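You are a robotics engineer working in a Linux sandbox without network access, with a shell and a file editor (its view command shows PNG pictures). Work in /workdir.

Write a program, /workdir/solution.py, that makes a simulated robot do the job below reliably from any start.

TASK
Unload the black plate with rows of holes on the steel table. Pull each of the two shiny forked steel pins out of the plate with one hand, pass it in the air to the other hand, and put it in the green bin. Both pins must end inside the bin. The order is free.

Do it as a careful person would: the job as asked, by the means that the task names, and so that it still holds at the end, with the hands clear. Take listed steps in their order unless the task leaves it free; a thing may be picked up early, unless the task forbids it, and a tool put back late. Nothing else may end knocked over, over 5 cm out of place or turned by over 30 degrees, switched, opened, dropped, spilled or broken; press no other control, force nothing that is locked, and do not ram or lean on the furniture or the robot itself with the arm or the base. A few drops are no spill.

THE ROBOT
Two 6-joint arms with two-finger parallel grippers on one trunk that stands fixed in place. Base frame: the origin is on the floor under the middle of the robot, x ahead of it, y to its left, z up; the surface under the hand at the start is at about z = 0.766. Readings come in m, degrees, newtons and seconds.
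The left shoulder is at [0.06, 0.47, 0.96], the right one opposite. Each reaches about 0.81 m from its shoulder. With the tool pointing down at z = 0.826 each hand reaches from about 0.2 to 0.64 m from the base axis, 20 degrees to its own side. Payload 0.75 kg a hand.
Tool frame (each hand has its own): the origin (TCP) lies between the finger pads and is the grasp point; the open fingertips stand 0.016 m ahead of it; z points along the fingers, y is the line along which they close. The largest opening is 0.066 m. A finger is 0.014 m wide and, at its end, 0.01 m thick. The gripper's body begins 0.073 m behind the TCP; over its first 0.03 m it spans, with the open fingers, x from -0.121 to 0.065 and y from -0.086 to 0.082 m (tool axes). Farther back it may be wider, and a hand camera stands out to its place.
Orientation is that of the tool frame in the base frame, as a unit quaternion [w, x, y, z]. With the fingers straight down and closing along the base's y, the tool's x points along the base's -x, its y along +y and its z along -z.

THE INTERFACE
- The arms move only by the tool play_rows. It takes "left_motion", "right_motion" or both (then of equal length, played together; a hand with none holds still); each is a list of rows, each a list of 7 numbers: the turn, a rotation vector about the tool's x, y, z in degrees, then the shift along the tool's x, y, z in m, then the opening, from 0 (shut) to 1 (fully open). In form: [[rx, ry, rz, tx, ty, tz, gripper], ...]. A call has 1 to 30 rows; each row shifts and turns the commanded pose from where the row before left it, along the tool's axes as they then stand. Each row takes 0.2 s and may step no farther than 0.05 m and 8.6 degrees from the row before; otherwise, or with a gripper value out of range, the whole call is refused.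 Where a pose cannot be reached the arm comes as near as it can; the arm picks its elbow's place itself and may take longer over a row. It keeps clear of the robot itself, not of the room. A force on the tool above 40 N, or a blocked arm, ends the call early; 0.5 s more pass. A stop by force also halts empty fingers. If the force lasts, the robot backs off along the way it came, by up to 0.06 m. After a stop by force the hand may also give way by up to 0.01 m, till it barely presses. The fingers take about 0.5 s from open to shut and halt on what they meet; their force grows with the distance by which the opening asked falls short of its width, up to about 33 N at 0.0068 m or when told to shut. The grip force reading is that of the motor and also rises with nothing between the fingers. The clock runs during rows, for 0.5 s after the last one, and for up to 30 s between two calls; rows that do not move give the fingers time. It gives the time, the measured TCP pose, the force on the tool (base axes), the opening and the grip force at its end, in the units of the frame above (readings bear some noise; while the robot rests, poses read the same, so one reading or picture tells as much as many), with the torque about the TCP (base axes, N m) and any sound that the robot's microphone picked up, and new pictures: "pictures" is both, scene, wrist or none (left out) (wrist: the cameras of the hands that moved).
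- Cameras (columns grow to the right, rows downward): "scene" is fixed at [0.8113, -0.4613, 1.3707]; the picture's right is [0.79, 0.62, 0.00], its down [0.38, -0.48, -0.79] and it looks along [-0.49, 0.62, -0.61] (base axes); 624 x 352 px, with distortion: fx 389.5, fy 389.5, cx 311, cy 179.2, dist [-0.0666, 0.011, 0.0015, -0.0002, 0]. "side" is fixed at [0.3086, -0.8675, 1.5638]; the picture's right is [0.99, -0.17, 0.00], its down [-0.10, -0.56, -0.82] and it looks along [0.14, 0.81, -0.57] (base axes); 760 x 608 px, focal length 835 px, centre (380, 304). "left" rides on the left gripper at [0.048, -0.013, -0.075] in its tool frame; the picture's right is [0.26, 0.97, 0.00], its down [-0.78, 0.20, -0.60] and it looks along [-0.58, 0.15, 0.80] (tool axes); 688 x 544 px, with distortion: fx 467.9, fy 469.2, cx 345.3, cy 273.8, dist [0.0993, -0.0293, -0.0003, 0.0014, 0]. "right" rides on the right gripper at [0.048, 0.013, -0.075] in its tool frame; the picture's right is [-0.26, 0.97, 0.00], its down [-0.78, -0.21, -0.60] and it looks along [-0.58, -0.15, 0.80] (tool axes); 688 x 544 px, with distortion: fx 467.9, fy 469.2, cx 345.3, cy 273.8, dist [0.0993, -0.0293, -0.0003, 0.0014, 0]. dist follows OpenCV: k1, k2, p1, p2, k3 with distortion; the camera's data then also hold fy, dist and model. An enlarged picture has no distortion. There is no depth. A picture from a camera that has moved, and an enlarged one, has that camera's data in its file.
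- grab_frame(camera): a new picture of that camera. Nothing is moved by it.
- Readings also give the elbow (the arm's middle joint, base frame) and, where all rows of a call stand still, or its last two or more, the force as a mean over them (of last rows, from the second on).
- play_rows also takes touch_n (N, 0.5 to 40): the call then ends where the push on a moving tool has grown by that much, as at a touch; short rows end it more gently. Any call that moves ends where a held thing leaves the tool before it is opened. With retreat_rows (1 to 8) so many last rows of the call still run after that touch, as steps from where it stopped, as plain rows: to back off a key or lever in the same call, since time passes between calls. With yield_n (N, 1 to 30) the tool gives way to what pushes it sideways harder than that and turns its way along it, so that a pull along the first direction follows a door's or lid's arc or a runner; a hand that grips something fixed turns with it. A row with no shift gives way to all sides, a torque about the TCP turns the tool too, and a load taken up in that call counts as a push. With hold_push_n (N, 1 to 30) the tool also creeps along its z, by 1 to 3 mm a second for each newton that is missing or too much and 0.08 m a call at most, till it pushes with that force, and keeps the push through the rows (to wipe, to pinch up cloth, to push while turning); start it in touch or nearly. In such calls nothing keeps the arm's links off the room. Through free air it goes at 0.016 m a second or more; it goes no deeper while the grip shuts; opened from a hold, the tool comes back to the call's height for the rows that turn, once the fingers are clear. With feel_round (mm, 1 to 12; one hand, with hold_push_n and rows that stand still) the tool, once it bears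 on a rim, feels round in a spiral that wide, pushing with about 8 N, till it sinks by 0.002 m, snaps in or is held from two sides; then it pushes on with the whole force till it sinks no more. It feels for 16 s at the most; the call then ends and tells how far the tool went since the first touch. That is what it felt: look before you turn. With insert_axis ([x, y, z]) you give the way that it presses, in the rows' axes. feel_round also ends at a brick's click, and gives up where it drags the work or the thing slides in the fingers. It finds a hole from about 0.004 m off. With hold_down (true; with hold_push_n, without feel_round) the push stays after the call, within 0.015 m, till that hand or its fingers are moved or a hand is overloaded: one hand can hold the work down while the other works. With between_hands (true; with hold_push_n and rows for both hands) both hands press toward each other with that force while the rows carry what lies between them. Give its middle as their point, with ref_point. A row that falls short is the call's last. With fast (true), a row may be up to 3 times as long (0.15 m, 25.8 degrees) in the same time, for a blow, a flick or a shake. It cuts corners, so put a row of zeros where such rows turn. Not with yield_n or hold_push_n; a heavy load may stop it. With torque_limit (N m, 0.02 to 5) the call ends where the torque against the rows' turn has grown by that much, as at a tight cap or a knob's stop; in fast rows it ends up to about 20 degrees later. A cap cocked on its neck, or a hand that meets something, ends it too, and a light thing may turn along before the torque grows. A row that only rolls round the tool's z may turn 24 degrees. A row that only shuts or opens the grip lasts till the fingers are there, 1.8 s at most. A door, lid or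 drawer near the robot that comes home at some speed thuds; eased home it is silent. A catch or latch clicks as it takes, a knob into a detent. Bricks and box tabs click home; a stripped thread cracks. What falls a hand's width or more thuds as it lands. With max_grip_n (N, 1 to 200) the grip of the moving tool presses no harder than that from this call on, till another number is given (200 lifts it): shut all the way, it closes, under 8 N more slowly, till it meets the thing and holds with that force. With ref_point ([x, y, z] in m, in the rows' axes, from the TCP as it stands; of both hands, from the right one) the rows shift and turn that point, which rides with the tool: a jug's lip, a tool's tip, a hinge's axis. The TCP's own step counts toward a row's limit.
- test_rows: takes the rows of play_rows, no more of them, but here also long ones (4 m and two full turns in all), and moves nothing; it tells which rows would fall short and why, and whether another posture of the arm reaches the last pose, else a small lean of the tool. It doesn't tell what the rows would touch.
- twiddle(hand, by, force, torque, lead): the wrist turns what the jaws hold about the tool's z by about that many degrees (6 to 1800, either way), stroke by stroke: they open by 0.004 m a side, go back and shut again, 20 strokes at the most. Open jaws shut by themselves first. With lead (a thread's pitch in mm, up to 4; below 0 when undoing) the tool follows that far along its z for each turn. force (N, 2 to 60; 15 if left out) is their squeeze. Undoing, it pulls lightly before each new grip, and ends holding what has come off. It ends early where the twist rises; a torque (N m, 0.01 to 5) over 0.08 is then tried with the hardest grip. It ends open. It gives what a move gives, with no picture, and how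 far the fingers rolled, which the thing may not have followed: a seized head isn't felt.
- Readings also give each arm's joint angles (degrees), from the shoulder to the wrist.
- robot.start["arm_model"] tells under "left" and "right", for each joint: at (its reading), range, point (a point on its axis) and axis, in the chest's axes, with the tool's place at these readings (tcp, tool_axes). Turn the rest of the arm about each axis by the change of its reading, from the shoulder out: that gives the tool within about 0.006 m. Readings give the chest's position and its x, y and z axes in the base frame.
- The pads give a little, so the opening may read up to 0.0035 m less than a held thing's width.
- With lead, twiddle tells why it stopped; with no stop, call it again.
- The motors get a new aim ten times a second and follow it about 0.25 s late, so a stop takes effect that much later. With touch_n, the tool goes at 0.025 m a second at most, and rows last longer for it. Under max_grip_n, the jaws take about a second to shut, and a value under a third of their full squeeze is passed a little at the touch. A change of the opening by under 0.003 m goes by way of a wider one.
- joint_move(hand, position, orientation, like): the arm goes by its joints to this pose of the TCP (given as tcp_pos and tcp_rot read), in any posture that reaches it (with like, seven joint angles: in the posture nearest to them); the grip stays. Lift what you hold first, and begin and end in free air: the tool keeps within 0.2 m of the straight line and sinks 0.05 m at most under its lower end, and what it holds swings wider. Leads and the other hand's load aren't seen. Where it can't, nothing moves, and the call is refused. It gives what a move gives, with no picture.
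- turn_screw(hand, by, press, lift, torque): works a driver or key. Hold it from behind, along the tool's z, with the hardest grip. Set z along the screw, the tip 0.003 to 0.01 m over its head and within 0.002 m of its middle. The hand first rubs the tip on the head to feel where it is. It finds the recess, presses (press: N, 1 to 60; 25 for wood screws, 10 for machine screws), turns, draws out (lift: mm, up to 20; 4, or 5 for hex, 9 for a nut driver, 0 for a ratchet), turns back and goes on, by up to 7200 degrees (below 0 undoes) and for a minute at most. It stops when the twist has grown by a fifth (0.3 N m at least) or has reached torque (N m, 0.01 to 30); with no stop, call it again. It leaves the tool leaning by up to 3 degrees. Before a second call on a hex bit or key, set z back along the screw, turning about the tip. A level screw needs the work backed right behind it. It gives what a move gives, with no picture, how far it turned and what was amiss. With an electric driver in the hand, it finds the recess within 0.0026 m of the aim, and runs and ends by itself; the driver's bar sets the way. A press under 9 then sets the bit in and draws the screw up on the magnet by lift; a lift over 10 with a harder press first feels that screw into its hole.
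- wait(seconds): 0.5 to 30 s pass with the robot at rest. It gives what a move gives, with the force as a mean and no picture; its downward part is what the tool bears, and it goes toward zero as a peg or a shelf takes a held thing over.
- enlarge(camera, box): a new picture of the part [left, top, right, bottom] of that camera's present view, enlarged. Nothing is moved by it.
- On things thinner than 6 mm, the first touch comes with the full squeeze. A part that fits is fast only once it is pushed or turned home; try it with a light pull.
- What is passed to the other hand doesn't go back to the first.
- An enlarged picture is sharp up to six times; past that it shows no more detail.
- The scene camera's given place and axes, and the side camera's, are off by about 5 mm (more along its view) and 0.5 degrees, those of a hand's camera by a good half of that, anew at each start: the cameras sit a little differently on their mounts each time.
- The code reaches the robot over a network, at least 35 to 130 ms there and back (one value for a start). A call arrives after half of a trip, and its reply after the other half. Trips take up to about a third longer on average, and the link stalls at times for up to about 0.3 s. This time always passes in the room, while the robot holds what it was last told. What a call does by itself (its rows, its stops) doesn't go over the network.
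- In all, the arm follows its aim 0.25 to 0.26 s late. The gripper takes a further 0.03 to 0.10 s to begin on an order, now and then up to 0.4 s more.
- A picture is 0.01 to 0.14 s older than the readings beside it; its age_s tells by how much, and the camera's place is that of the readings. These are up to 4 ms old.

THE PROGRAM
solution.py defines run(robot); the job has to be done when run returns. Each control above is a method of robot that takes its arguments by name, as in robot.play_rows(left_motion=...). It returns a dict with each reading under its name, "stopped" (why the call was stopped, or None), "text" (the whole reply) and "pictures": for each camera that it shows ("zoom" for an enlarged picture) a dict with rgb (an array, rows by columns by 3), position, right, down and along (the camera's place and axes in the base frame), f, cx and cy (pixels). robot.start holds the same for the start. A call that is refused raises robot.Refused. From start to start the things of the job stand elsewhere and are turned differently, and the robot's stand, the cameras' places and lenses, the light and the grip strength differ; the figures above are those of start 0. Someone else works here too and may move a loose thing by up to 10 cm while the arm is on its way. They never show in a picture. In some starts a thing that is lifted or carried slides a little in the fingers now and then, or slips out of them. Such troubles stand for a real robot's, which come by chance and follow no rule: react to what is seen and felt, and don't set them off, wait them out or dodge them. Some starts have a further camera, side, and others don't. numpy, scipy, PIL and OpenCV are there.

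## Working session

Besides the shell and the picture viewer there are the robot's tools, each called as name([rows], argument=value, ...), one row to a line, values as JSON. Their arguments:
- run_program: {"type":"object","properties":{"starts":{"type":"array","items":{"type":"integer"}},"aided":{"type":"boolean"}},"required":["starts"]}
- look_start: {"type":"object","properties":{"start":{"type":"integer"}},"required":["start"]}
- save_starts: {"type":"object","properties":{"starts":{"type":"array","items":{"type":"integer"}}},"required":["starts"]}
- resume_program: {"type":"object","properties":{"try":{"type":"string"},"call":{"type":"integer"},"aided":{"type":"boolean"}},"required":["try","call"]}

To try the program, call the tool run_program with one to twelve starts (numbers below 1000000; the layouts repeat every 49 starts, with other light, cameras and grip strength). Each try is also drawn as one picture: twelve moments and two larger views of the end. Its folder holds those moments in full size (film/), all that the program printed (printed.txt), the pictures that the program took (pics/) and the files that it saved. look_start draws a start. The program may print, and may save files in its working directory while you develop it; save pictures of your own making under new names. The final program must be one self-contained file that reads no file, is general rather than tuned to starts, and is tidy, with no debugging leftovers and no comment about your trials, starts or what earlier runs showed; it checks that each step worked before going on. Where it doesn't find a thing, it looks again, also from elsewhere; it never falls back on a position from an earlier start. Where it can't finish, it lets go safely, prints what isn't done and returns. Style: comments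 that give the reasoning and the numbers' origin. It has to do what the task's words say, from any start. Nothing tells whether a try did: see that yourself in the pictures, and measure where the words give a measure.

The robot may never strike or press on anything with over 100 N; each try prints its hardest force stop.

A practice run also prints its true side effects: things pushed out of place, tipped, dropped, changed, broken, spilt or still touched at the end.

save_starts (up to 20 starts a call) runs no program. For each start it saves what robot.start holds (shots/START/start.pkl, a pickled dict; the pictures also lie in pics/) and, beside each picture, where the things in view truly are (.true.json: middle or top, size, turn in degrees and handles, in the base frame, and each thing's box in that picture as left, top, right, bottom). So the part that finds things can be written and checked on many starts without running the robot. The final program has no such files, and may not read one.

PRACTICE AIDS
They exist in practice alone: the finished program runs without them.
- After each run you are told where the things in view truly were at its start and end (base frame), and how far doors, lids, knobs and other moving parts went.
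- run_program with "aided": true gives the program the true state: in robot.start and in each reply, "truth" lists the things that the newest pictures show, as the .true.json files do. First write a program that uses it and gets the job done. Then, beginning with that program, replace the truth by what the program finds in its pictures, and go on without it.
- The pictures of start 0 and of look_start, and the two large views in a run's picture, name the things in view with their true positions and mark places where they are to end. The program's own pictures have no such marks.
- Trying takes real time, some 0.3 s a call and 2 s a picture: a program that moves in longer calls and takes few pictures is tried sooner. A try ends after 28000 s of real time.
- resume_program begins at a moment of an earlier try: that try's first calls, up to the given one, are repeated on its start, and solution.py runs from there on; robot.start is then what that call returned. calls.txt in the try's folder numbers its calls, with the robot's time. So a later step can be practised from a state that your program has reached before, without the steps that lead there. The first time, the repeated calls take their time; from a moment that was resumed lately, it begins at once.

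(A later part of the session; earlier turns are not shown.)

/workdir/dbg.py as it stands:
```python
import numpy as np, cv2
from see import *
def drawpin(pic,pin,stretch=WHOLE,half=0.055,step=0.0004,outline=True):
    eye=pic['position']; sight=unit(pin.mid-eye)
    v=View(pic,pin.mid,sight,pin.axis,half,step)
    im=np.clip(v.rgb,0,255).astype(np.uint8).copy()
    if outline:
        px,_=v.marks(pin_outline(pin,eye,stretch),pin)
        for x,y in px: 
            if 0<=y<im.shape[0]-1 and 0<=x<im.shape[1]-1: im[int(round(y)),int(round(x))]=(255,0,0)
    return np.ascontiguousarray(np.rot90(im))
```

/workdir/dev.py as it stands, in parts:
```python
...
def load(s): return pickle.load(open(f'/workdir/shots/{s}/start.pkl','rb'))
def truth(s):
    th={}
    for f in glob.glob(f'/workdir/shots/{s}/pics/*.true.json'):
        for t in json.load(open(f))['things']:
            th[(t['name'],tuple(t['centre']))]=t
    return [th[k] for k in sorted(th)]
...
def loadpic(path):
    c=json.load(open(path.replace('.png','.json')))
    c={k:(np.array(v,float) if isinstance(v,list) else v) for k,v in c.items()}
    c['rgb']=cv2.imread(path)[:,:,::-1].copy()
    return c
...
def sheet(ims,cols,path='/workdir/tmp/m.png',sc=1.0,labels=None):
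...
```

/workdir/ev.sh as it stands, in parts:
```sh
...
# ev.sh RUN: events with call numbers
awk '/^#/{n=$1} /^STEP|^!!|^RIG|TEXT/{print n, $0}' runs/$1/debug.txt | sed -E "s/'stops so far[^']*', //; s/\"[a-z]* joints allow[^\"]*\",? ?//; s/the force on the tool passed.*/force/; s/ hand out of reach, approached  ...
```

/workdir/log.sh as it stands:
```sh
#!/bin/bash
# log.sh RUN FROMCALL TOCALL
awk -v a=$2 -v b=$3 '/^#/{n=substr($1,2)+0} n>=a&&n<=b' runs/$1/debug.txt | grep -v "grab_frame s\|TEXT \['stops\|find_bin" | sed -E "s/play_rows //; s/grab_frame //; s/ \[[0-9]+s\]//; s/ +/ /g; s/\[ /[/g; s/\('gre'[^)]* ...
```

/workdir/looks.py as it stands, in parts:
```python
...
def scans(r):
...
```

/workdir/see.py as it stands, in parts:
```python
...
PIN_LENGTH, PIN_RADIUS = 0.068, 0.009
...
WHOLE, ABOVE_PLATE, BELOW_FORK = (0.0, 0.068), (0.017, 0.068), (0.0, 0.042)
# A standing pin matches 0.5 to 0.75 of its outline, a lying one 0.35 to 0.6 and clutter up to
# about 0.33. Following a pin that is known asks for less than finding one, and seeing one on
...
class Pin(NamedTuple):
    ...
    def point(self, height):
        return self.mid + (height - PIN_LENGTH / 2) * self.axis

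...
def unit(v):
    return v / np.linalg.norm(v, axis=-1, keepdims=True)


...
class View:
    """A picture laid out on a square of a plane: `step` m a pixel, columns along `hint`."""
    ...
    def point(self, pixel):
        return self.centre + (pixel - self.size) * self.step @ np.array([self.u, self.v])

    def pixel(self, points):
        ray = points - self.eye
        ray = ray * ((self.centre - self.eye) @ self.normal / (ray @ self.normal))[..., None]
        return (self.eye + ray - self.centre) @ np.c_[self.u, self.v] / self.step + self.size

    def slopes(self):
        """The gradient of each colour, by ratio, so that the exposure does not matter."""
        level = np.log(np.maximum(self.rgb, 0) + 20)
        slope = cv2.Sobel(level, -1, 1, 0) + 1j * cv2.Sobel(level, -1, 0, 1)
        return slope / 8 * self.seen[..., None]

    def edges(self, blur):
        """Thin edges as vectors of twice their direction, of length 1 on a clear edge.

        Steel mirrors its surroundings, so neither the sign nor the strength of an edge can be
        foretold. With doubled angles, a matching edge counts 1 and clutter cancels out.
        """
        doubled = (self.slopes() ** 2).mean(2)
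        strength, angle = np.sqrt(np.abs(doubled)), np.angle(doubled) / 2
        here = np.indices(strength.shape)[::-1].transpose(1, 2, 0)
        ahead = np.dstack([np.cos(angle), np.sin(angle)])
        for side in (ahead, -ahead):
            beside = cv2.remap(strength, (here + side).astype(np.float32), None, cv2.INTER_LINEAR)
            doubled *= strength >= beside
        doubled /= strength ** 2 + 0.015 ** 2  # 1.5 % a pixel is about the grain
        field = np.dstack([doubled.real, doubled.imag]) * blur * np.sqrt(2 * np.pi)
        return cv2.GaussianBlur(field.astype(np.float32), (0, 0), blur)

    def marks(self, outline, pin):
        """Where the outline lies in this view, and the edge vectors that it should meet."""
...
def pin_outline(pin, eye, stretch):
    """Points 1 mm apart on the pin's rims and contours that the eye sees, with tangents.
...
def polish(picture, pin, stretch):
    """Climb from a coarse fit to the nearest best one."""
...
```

View /workdir/tmp/m.png

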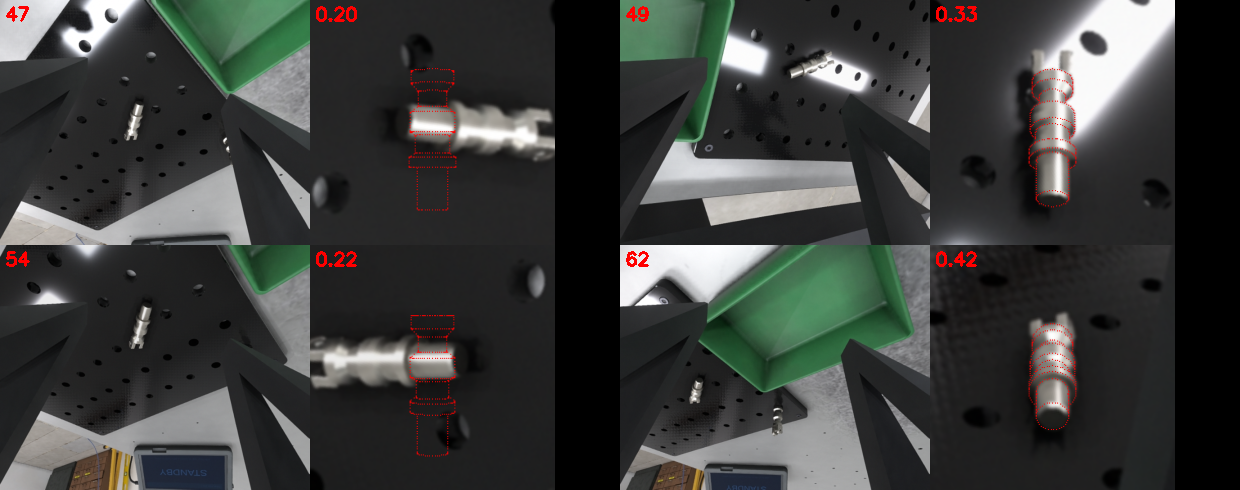

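```bash
cd /workdir && cat > t19.py <<'EOF'
import pickle,re,glob,numpy as np,see,cv2,sys
from see import *; from dev import loadpic; from looks import scans
from multiprocessing import Pool
cv2.setNumThreads(1)
kind=lambda t:'standing' if t[3]<20 else 'plate' if t[1][2]>0.77 else 'table' if t[1][2]<0.761 else 'bin'
def label(mid,st,truth):
    d=[np.linalg.norm(np.subtract(mid,t[1])[:2]) for t in truth]; t=truth[int(np.argmin(d))] if d else None
    return kind(t) if t and min(d)<0.025 and st==(t[3]<20) else None if d and min(d)<0.06 else 'xs' if st else 'xl'
D={}
for n in ('s1','s2'):
    for r in pickle.load(open(f'tmp/{n}.pkl','rb')):
        for s,m,a,st,i in r['pins']: D[r['f'],tuple(m.round(2))]=(r['f'],m,a,label(m,st,r['truth']))
for r in sorted(glob.glob('runs/014*')):
    S={x[1]:x for x in scans(r[5:])}
    for l in open(r+'/debug.txt'):
        if l[0]=='#': c=int(l.split()[0][1:])
        if l.strip().startswith('saw') and c in S:
            m,a=[np.array(x.split(),float) for x in re.findall(r'\[(.*?)\]',l)]; a=unit(a)
            D[S[c][2],tuple(m.round(2))]=(S[c][2],m,a,label(m,a[2]>0.95,[t for t in S[c][3] if t[0]=='bur']))
D=[d for d in D.values() if d[3]]; rng=np.random.default_rng(0); rng.shuffle(D)
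D=sum(([d for d in D if d[3]==k][:n] for k,n in (('standing',20),('plate',50),('table',25),('bin',25),('xs',20),('xl',60))),[])
src=open('see.py').read()
def variant(*subs):
    s=src
    for a,b in subs: assert a in s,a; s=s.replace(a,b)
    g={}; exec(s,g); return g
L="np.log(np.maximum(self.rgb, 0) + 20)"
V={'base':[], 'o80':[(L,L.replace('20','80')),('0.015 ** 2','0.010 ** 2')], 'o200':[(L,L.replace('20','200')),('0.015 ** 2','0.006 ** 2')],
   'o80b':[(L,L.replace('20','80')),('0.015 ** 2','0.005 ** 2')], 'o200b':[(L,L.replace('20','200')),('0.015 ** 2','0.003 ** 2')]}
if len(sys.argv)>1: V=eval(sys.argv[1])
G={k:variant(*v) for k,v in V.items()}
def one(d):
    p=loadpic(d[0]); st=d[2][2]>0.95
    return [g['polish'](p,g['Pin'](d[1],d[2]),ABOVE_PLATE if st else WHOLE).score for g in G.values()]
with Pool(2) as P: A=np.array(P.map(one,D))
K=np.array([d[3] for d in D])
for i,v in enumerate(V):
    print(f'{v:6}',' '.join(f"{k}{(K==k).sum()}:"+'/'.join(f'{x*100:.0f}' for x in np.percentile(A[K==k,i],(50,90,100) if k[0]=='x' else (5,20,50))) for k in ('standing','plate','table','bin','xs','xl')))
EOF
export OMP_NUM_THREADS=1 OPENBLAS_NUM_THREADS=1; time python3 t19.py
```

```text
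base   standing20:52/58/61 plate50:27/34/41 table25:26/32/47 bin25:30/34/37 xs20:27/34/36 xl60:29/34/40
o80    standing20:53/58/61 plate50:27/34/42 table25:27/31/47 bin25:30/33/37 xs20:27/34/35 xl60:27/33/39
o200   standing20:52/60/63 plate50:27/34/42 table25:28/31/47 bin25:30/32/36 xs20:26/34/49 xl60:27/33/35
o80b   standing20:53/59/62 plate50:28/34/43 table25:28/33/48 bin25:29/33/37 xs20:28/35/36 xl60:29/34/42
o200b  standing20:53/60/63 plate50:28/35/42 table25:28/32/48 bin25:30/34/37 xs20:28/35/36 xl60:29/35/41
real	1m36.276s
user	2m57.469s
sys	0m5.794s
```

```bash
cd /workdir && python3 - <<'EOF'
s=open('t19.py').read()
head=s[:s.index("src=open")].replace("(('standing',20),('plate',50),('table',25),('bin',25),('xs',20),('xl',60))","(('plate',90),('table',60),('bin',60),('xl',200))")
open('t20.py','w').write(head+'''
from dbg import drawpin; from dev import sheet
def one(d):
    p=loadpic(d[0]); q=polish(p,Pin(d[1],d[2]),WHOLE); eye=p['position']
    v=View(p,q.mid,unit(q.mid-eye),q.axis,0.05,0.001)
    sl=v.slopes().mean(2); db=sl**2/(np.abs(sl)**2+0.08**2); busy=gaussian_filter(np.abs(db),2.5)-np.abs(gaussian_filter(db,2.5))
    a,b=np.round(v.pixel(np.array([q.point(0),q.point(PIN_LENGTH)]))[:,0]).astype(int); n=v.size
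    B=busy[n-8:n+9,a:b]; ring=np.r_[busy[n-22:n-14,a:b].ravel(),busy[n+15:n+23,a:b].ravel()]
    L=np.log(np.maximum(v.rgb.mean(2),0)+20)[:,a:b]
    ridge=L[n-5:n+6].max(0)-np.maximum(L[n-12:n-4].min(0),L[n+5:n+13].min(0))
    w=View(p,q.mid,unit(q.mid-eye),q.axis,0.05,max(0.0004,0.8*np.linalg.norm(q.mid-eye)/p['f'])); o=pin_outline(q,eye,WHOLE); px,wn=w.marks(o,q)
    m=(cv2.remap(w.edges(1.2),px[None].astype(np.float32),None,cv2.INTER_LINEAR)[0]*wn).sum(1); ln=np.linalg.norm(wn,axis=1)
    quad=[m[k].sum()/max(ln[k].sum(),1e-6) for k in ((o[0][:,1]*s>0)&((o[0][:,2]-0.026)*t>0) for s in (1,-1) for t in (1,-1))]
    al=np.abs(o[1][:,2])>0.5
    return [q.score,B.mean(),min(x.mean() for x in np.array_split(B,3,1)),B.mean()-ring.mean(),np.percentile(ridge,25),min(quad),m[al].sum()/max(ln[al].sum(),1e-6),m[~al].sum()/ln[~al].sum()],cv2.resize(drawpin(p,q,half=0.048),(100,100))
with Pool(2) as P: O=P.map(one,D)
A=np.array([o[0] for o in O]); K=np.array([d[3] for d in D]); pickle.dump((A,K,[o[1] for o in O]),open('tmp/feat.pkl','wb'))
for i,v in enumerate(('score','busy','busy3','busy-ring','ridge','quad','along','rims')):
    print(f'{v:9}',' '.join(f"{k}{(K==k).sum()}:"+'/'.join(f'{x*100:.0f}' for x in np.percentile(A[K==k,i],(50,90,98,100) if k[0]=='x' else (0,5,20,50))) for k in ('plate','table','bin','xl')))
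''')
EOF
export OMP_NUM_THREADS=1 OPENBLAS_NUM_THREADS=1; time python3 t20.py
```

```text
score     plate54:26/27/34/42 table35:25/26/32/47 bin60:25/26/32/37 xl89:28/34/39/40
busy      plate54:14/20/24/27 table35:8/10/24/24 bin60:9/20/24/28 xl89:10/18/28/32
busy3     plate54:0/4/17/21 table35:0/0/17/20 bin60:0/3/19/22 xl89:4/14/22/29
busy-ring plate54:10/16/20/23 table35:1/4/20/21 bin60:-2/16/21/26 xl89:3/14/23/29
ridge     plate54:0/8/110/127 table35:0/0/27/36 bin60:0/1/14/63 xl89:1/39/81/106
quad      plate54:-1/10/19/32 table35:4/8/20/36 bin60:0/12/18/24 xl89:18/26/29/31
along     plate54:36/51/58/63 table35:-16/-9/44/59 bin60:-1/35/44/54 xl89:35/83/92/95
rims      plate54:18/20/25/34 table35:18/22/39/44 bin60:16/21/27/33 xl89:28/41/58/69/workdir/t20.py:36: RuntimeWarning: Mean of empty slice.
  return [q.score,B.mean(),min(x.mean() for x in np.array_split(B,3,1)),B.mean()-ring.mean(),np.percentile(ridge,25),min(quad),m[al].sum()/max(ln[al].sum(),1e-6),m[~al].sum()/ln[~al].sum()],cv2.resize(drawpin(p,q,half=0.048),(100,100))
numpy/_core/_methods.py:144: RuntimeWarning: invalid value encountered in divide
  ret = ret.dtype.type(ret / rcount)

real	0m34.825s
user	1m0.811s
sys	0m5.377s
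```

```bash
cd /workdir && python3 - <<'EOF'
import pickle,numpy as np
from dev import sheet
A,K,I=pickle.load(open('tmp/feat.pkl','rb'))
S=A[:,0]+0.7*A[:,1]
t=np.flatnonzero(K!='xl'); x=np.flatnonzero(K=='xl')
t=t[np.argsort(S[t])][:24]; x=x[np.argsort(-S[x])][:24]
sheet([I[i] for i in np.r_[t,x]],12,labels=[f'{A[i,0]*100:.0f} {A[i,1]*100:.0f}' for i in np.r_[t,x]])
EOF
```

```text
(no output)
```

View /workdir/tmp/m.png

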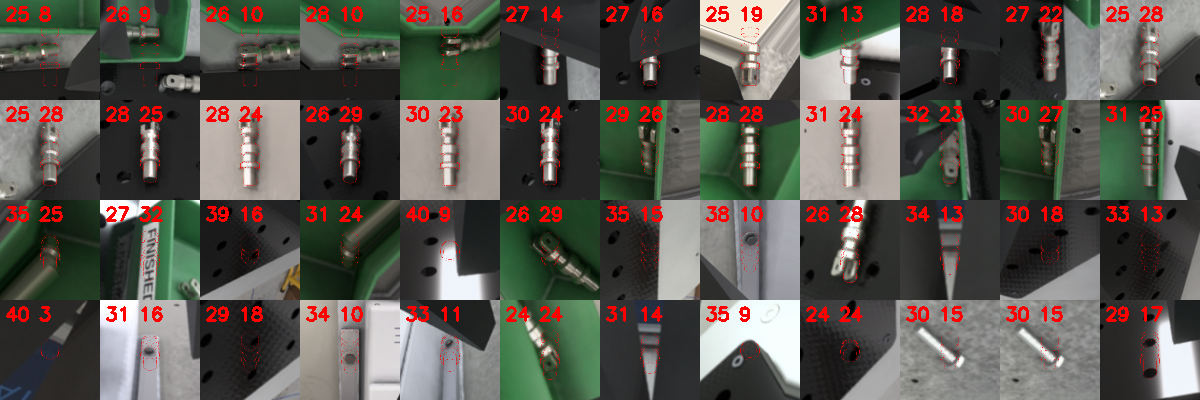

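```bash
cd /workdir && ./log.sh 014_start1 121 197 160 | grep -v "^ gp\|^#[0-9]* right\|scan at" | sed -E 's/\(\[.426, -.074, .775\], -147.0, 91\),? ?//' | awk '/saw/{if($2<0.33)next}1'; ./log.sh 014_start1 121 197 160 | grep -A2 "STEP pick" | grep gp
```

```text
#121 r [.487 -.071 .905] gap .0399 F [-7 -6 -7] q [43 46 49 0 77 0] 
#122 r [.487 -.071 .907] gap .066 F [-1 -1 -4] q [43 46 48 0 77 0] 
#124 r [.479 .002 .908] gap .066 F [19 21 -1] q [48 42 60 0 51 120] 
 saw .44 [.482 .03 .767] [-.9 -.5 -. ] 
#126 r [.243 -.241 .997] gap .066 F [10 10 1] q [51 -11 114 0 77 0] 
#127 l [.401 .051 .933] gap .0658 F [-14 22 -5] q [56 41 52 -14 88 6] 
#128 left [([.48, .026, .775], -62.0, 91), ]
 fit_pin .45 [.476 .041 .771] ax [-.848 -.528 .05 ] moved [-5 11 4]
STEP pick_up left 
#131 l [.401 .051 .933] gap .0571 F [-8 14 -2] q [56 42 52 -15 88 6] 
#132 l [.435 .061 .914] gap .0571 F [16 -19 3] q [47 42 54 0 80 40] 
#133 l [.447 .057 .873] gap .0571 F [4 -4 6] q [47 44 57 0 73 40] 
#134 left [([.48, .026, .775], -62.0, 91), ]
 fit_pin .52 [.478 .036 .77 ] ax [-.849 -.527 .036] moved [2 -5 -1]
#135 l [.475 .047 .795] gap .0571 F [-20 20 3] q [46 58 46 0 71 40] 
#136 left [([.48, .026, .775], -62.0, 91), ]
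 fit_pin .45 [.482 .035 .772] ax [-.846 -.533 .024] moved [3 -1 2]
#137 l [.493 .039 .778] gap .0566 F [-26 25 6] q [45 65 36 0 74 40] 
#138 left [([.486, .022, .775], -64.0, 91), ]
 fit_pin .47 [.488 .031 .773] ax [-.885 -.464 .031] moved [6 -4 1]
#139 l [.487 .045 .779] gap .0571 F [25 -24 -7] q [45 64 37 0 75 40] 
#140 left [([.485, .023, .775], -69.0, 91), ]
 fit_pin .49 [.487 .031 .772] ax [-.927 -.374 .037] moved [-1 1 -1]
#141 l [.5 .037 .778] gap .0565 F [-23 20 6] q [44 70 26 0 79 40] 
#142 left [([.485, .023, .775], -70.0, 91), ]
 fit_pin .51 [.488 .031 .772] ax [-.935 -.355 .024] moved [1 0 0]
#143 l [.501 .034 .778] gap .0301 F [-22 20 5] q [44 70 26 1 79 40] 
#144 l [.501 .034 .778] gap .03 F [-24 20 5] q [44 70 25 1 79 40] 
!! raise Failed the left hand shut beside the pin
#145 l [.5 .035 .778] gap .0396 F [21 -20 4] q [44 70 26 1 79 40] 
#146 l [.499 .038 .782] gap .0403 F [4 -5 2] q [44 66 32 0 76 41] stopped in row 3 (left hand): 
!! raise Blocked the left arm was stopped
#147 l [.449 .058 .851] gap .0403 F [18 -20 -4] q [47 47 56 0 73 40] 
STEP track_down
 route 2 to [.24 .22 1. . . . ]
#148 l [.24 .221 1. ] gap .0403 F [8 -12 1] q [54 -9 111 0 77 0] 
#149 r [.415 -.039 .918] gap .066 F [-15 -17 -4] q [51 37 62 0 72 0] 
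 saw .41 [.482 .032 .764] [-1. -.1 . ] 
#151 r [.245 -.24 .993] gap .066 F [10 9 0] q [51 -10 114 0 77 0] 
#152 l [.4 .056 .932] gap .0403 F [-14 22 -6] q [56 40 55 -15 86 7] 
#153 l [.4 .056 .933] gap .0658 F [-6 9 -3] q [56 40 55 -15 86 7] 
#154 left [([.48, .029, .775], -86.0, 91), ]
 fit_pin .48 [.475 .045 .774] ax [-.993 -.097 .063] moved [-7 12 9]
STEP pick_up left 
#157 l [.4 .056 .931] gap .051 F [9 -16 4] q [56 40 56 -15 86 7] 
#158 l [.49 .033 .939] gap .051 F [-6 8 0] q [49 61 14 -11 96 -146] 
#159 joint_move l [.489 .035 .913] gap .051 F [11 -13 0] q [49 62 17 -11 94 -146] 
!! raise Blocked the left arm fell short
STEP track_down
#160 l [.241 .219 .991] gap .051 F [10 -11 1] q [54 -7 111 0 77 0] 
#161 r [.412 -.036 .917] gap .066 F [-14 -17 -2] q [51 38 61 0 72 0] 
 saw .43 [.481 .032 .765] [-1. -.1 . ] 
#163 r [.244 -.241 .992] gap .066 F [10 10 0] q [51 -10 115 0 76 0] 
#164 l [.4 .056 .92 ] gap .051 F [-16 23 -4] q [56 42 54 -15 87 6] 
#165 l [.401 .056 .92 ] gap .0658 F [-10 15 -5] q [56 42 54 -15 87 6] 
#166 left [([.48, .029, .775], -86.0, 91), ]
 fit_pin .48 [.476 .044 .772] ax [-.993 -.103 .051] moved [-5 12 7]
STEP pick_up left 
#169 l [.401 .056 .921] gap .0539 F [7 -10 4] q [56 42 54 -15 87 6] 
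#170 l [.409 .087 .882] gap .0539 F [13 -16 -2] q [50 27 89 -8 48 28] 
#171 l [.424 .081 .844] gap .0539 F [-11 13 3] q [49 32 88 -9 42 28] 
#172 left [([.48, .029, .775], -86.0, 91), ]
 fit_pin .43 [.482 .042 .768] ax [-.993 -.108 .042] moved [5 -2 -4]
#173 l [.475 .055 .794] gap .0539 F [-13 14 3] q [47 46 72 -9 44 28] 
#174 left [([.445, -.004, .775], 100.0, 91), ]
 fit_pin .28 [.474 .044 .781] ax [-.938 .17 .302] moved [-8 1 13]
!! raise Failed the left hand lost sight of the pin
#175 l [.427 .081 .828] gap .0539 F [10 -13 -6] q [49 34 87 -9 42 28] 
STEP track_down
#176 l [.242 .217 .991] gap .0539 F [9 -12 1] q [54 -7 111 0 77 0] 
#177 r [.415 -.038 .917] gap .066 F [-14 -18 -4] q [51 38 61 0 72 0] 
 saw .49 [.443 -.002 .77 ] [-1. -.1 . ] 
#179 r [.4 -.058 .937] gap .066 F [-16 -19 -5] q [50 39 55 0 87 0] 
 fit_pin .49 [.442 -.001 .769] ax [-.988 -.15 .026] moved [-1 0 -1]
STEP pick_up right 
#183 r [.401 -.059 .937] gap .0508 F [-17 -19 -5] q [50 39 54 0 87 0] 
#184 r [.35 -.066 .88 ] gap .0508 F [11 15 -3] q [57 21 100 -10 37 30] 
#185 r [.366 -.054 .842] gap .0508 F [-8 -12 3] q [56 28 98 -12 31 32] 
 fit_pin .44 [.446 -.008 .77 ] ax [-.99 -.14 .033] moved [4 -7 1]
#187 r [.414 -.024 .797] gap .0508 F [-12 -13 3] q [54 41 84 -11 31 31] 
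 fit_pin .50 [.448 -.007 .771] ax [-.989 -.141 .033] moved [2 1 0]
#189 r [.423 -.017 .785] gap .051 F [6 7 6] q [53 44 80 -11 33 32] stopped in row 5 (right hand): 
!! raise Blocked the right arm was stopped
 fit_pin .51 [.448 -.006 .77 ] ax [-.99 -.134 .032] moved [0 1 -1]
#191 r [.413 -.026 .792] gap .0511 F [12 16 -7] q [54 41 84 -11 32 31] 
 fit_pin .52 [.449 -.007 .77 ] ax [-.99 -.139 .027] moved [0 -1 0]
#193 r [.429 -.01 .791] gap .0511 F [-12 -15 4] q [53 44 79 -11 32 30] 
 fit_pin .48 [.449 -.006 .77 ] ax [-.991 -.129 .03 ] moved [0 1 0]
#195 r [.429 -.01 .791] gap .0259 F [-5 -6 5] q [53 44 79 -10 32 30] 
#196 r [.43 -.009 .791] gap .0156 F [1 1 4] q [53 44 79 -11 32 30] 
 note_held right [-.007 . .026] [.898 . -.439]
#197 r [.428 -.015 .855] gap .0 F [-1 -3 2] q [53 38 76 -9 43 28] stopped in row 10 (right hand): the held thing left the tool; the commanded pose is now the me
!! raise Dropped the pin slipped out of the right hand
 gp left [.488 .049 .774 5. . -40. ] gap .057 worth .24 miss [86 -2 -159]
 gp left [.486 .046 .778 10. -10. 155. ] gap .051 worth .41 miss [86 -10 -155]
 gp left [.487 .047 .776 20. -5. -20. ] gap .054 worth .37 miss [87 -9 -144]
 gp right [.425 -.006 .775 25. 5. 20. ] gap .051 worth .74 miss [25 52 -162]
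```

```bash
cd /workdir && cat > solution.py <<'EOF'
import numpy as np
def run(robot):
    h="right"
    def show(tag, r):
        print(tag, r["clock"], r[h+"_tcp_pos"], r[h+"_finger_gap"], r[h+"_wrist_force"], r["stopped"], [l for l in r["text"].split("\n") if not l.startswith(("left", "right_", "chest", "clock","right joints"))])
    def play(tag,rows,**k):
        r=robot.play_rows(right_motion=rows,**k); show(tag,r); return r
    print([k for k in robot.start if not k.startswith(("left","right"))]); show("start",robot.start)
    g=0.051/0.066
    play("fwd", [[0,0,0,-0.002,0,0.002,g]]*3+[[0,0,0,0,0,0,g]]*2)
    play("push", [[0,0,0,0,0,0,g]]*10, hold_push_n=3)
    play("push", [[0,0,0,0,0,0,g]]*10, hold_push_n=3)
    play("still", [[0,0,0,0,0,0,g]]*2)
    g=0.026/0.066
    play("narrow", [[0,0,0,0,0,0,g]]*10, hold_push_n=3)
    play("push", [[0,0,0,0,0,0,g]]*10, hold_push_n=3)
    play("shut", [[0,0,0,0,0,0,0]])
    play("back", [[0,0,0,0,0,-0.005,0]]*6+[[0,0,0,0,0,0,0]]*2)
    play("back", [[0,0,0,0,0,-0.005,0]]*6+[[0,0,0,0,0,0,0]]*2)
EOF
```

```text
(no output)
```

resume_program(try="014_start1", call=187, aided=true)

```text
start 1: the program ran to its end; ended at 773 s after 9 calls; force stops 1, the hardest at 40 N; side effects: none; picture: runs/015_start1/film.png
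truly, at the start (base frame, m): burred steel pin middle [0.555, 0.005, 0.784], turned -80.0 degrees; green parts bin middle [0.388, 0.145, 0.78], turned 0.0 degrees; burred steel pin middle [0.555, -0.18, 0.784], turned -65.0 degrees
truly, at the end (base frame, m): burred steel pin middle [0.601, -0.014, 0.775], turned 24.0 degrees; green parts bin middle [0.378, 0.154, 0.78], turned -7.0 degrees; burred steel pin middle [0.447, -0.088, 0.775], turned 69.0 degrees; bolt middle [0.618, 0.18, 0.759], turned -90.0 degrees; cream regulator knob middle [0.23, 0.461, 0.785], turned to 135.0 degrees (shut 0.0, open 270.0); black air knob middle [0.241, 0.518, 0.783], turned to 0.0 degrees (shut 0.0, open 90.0); blue bench buffer middle [0.538, 0.5, 0.94], slid to 0.0 (shut 0.0, open 0.018)
truly, parts that move: cream regulator knob turns from 0 (shut) to 270 (open) degrees: 135 at the start, 135 to 135 on the way, 135 at the end; black air knob turns from 0 (shut) to 90 (open) degrees: 0 at the start, 0 to 0 on the way, 0 at the end; blue bench buffer slides from 0 (shut) to 18 (open) mm: 0 at the start, 0 to 0 on the way, 0 at the end; buffer switch turns from 0 (shut) to 45 (open) degrees: 0 at the start, 0 to 0 on the way, 0 at the end; buffer wheel spindle turns from 0 (shut) to 360 (open) degrees: -0 at the start, -0 to -0 on the way, -0 at the end; tablet wake key slides from 0 (shut) to 2 (open) mm: -0 at the start, -0 to -0 on the way, -0 at the end
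['stopped', 'text', 'clock', 'chest position', 'chest axes', 'stops so far', 'truth', 'pictures', 'arm_model']
start 754.0 [0.4132, -0.0234, 0.7974] 0.0512 [-11.2, -13.5, 2.5] None ['stops so far: 1, the hardest at 40 N']
fwd 755.5 [0.4189, -0.0188, 0.7943] 0.0512 [-12.5, -14.7, 3.5] None ['stops so far: 1, the hardest at 40 N']
push 758.1 [0.4207, -0.0171, 0.7849] 0.0514 [-11.3, -12.4, 8.4] None ['stops so far: 1, the hardest at 40 N']
push 760.7 [0.4208, -0.0171, 0.785] 0.0514 [-11.3, -12.2, 7.5] None ['stops so far: 1, the hardest at 40 N']
still 761.7 [0.4208, -0.0171, 0.785] 0.0514 [-10.6, -12.1, 8.4] None ['stops so far: 1, the hardest at 40 N']
narrow 764.5 [0.427, -0.0255, 0.7848] 0.0292 [-4.0, -7.8, 11.2] None ['stops so far: 1, the hardest at 40 N']
push 767.1 [0.4271, -0.0256, 0.7848] 0.0288 [-2.8, -8.6, 10.3] None ['stops so far: 1, the hardest at 40 N']
shut 768.1 [0.4247, -0.0183, 0.7869] 0.0 [0.8, -0.3, 3.8] None ['stops so far: 1, the hardest at 40 N']
back 770.3 [0.4121, -0.0301, 0.7934] 0.0 [7.5, 10.2, -8.5] None ['stops so far: 1, the hardest at 40 N']
back 772.5 [0.4033, -0.0367, 0.8237] 0.0 [11.3, 13.5, -7.6] None ['stops so far: 1, the hardest at 40 N']
```

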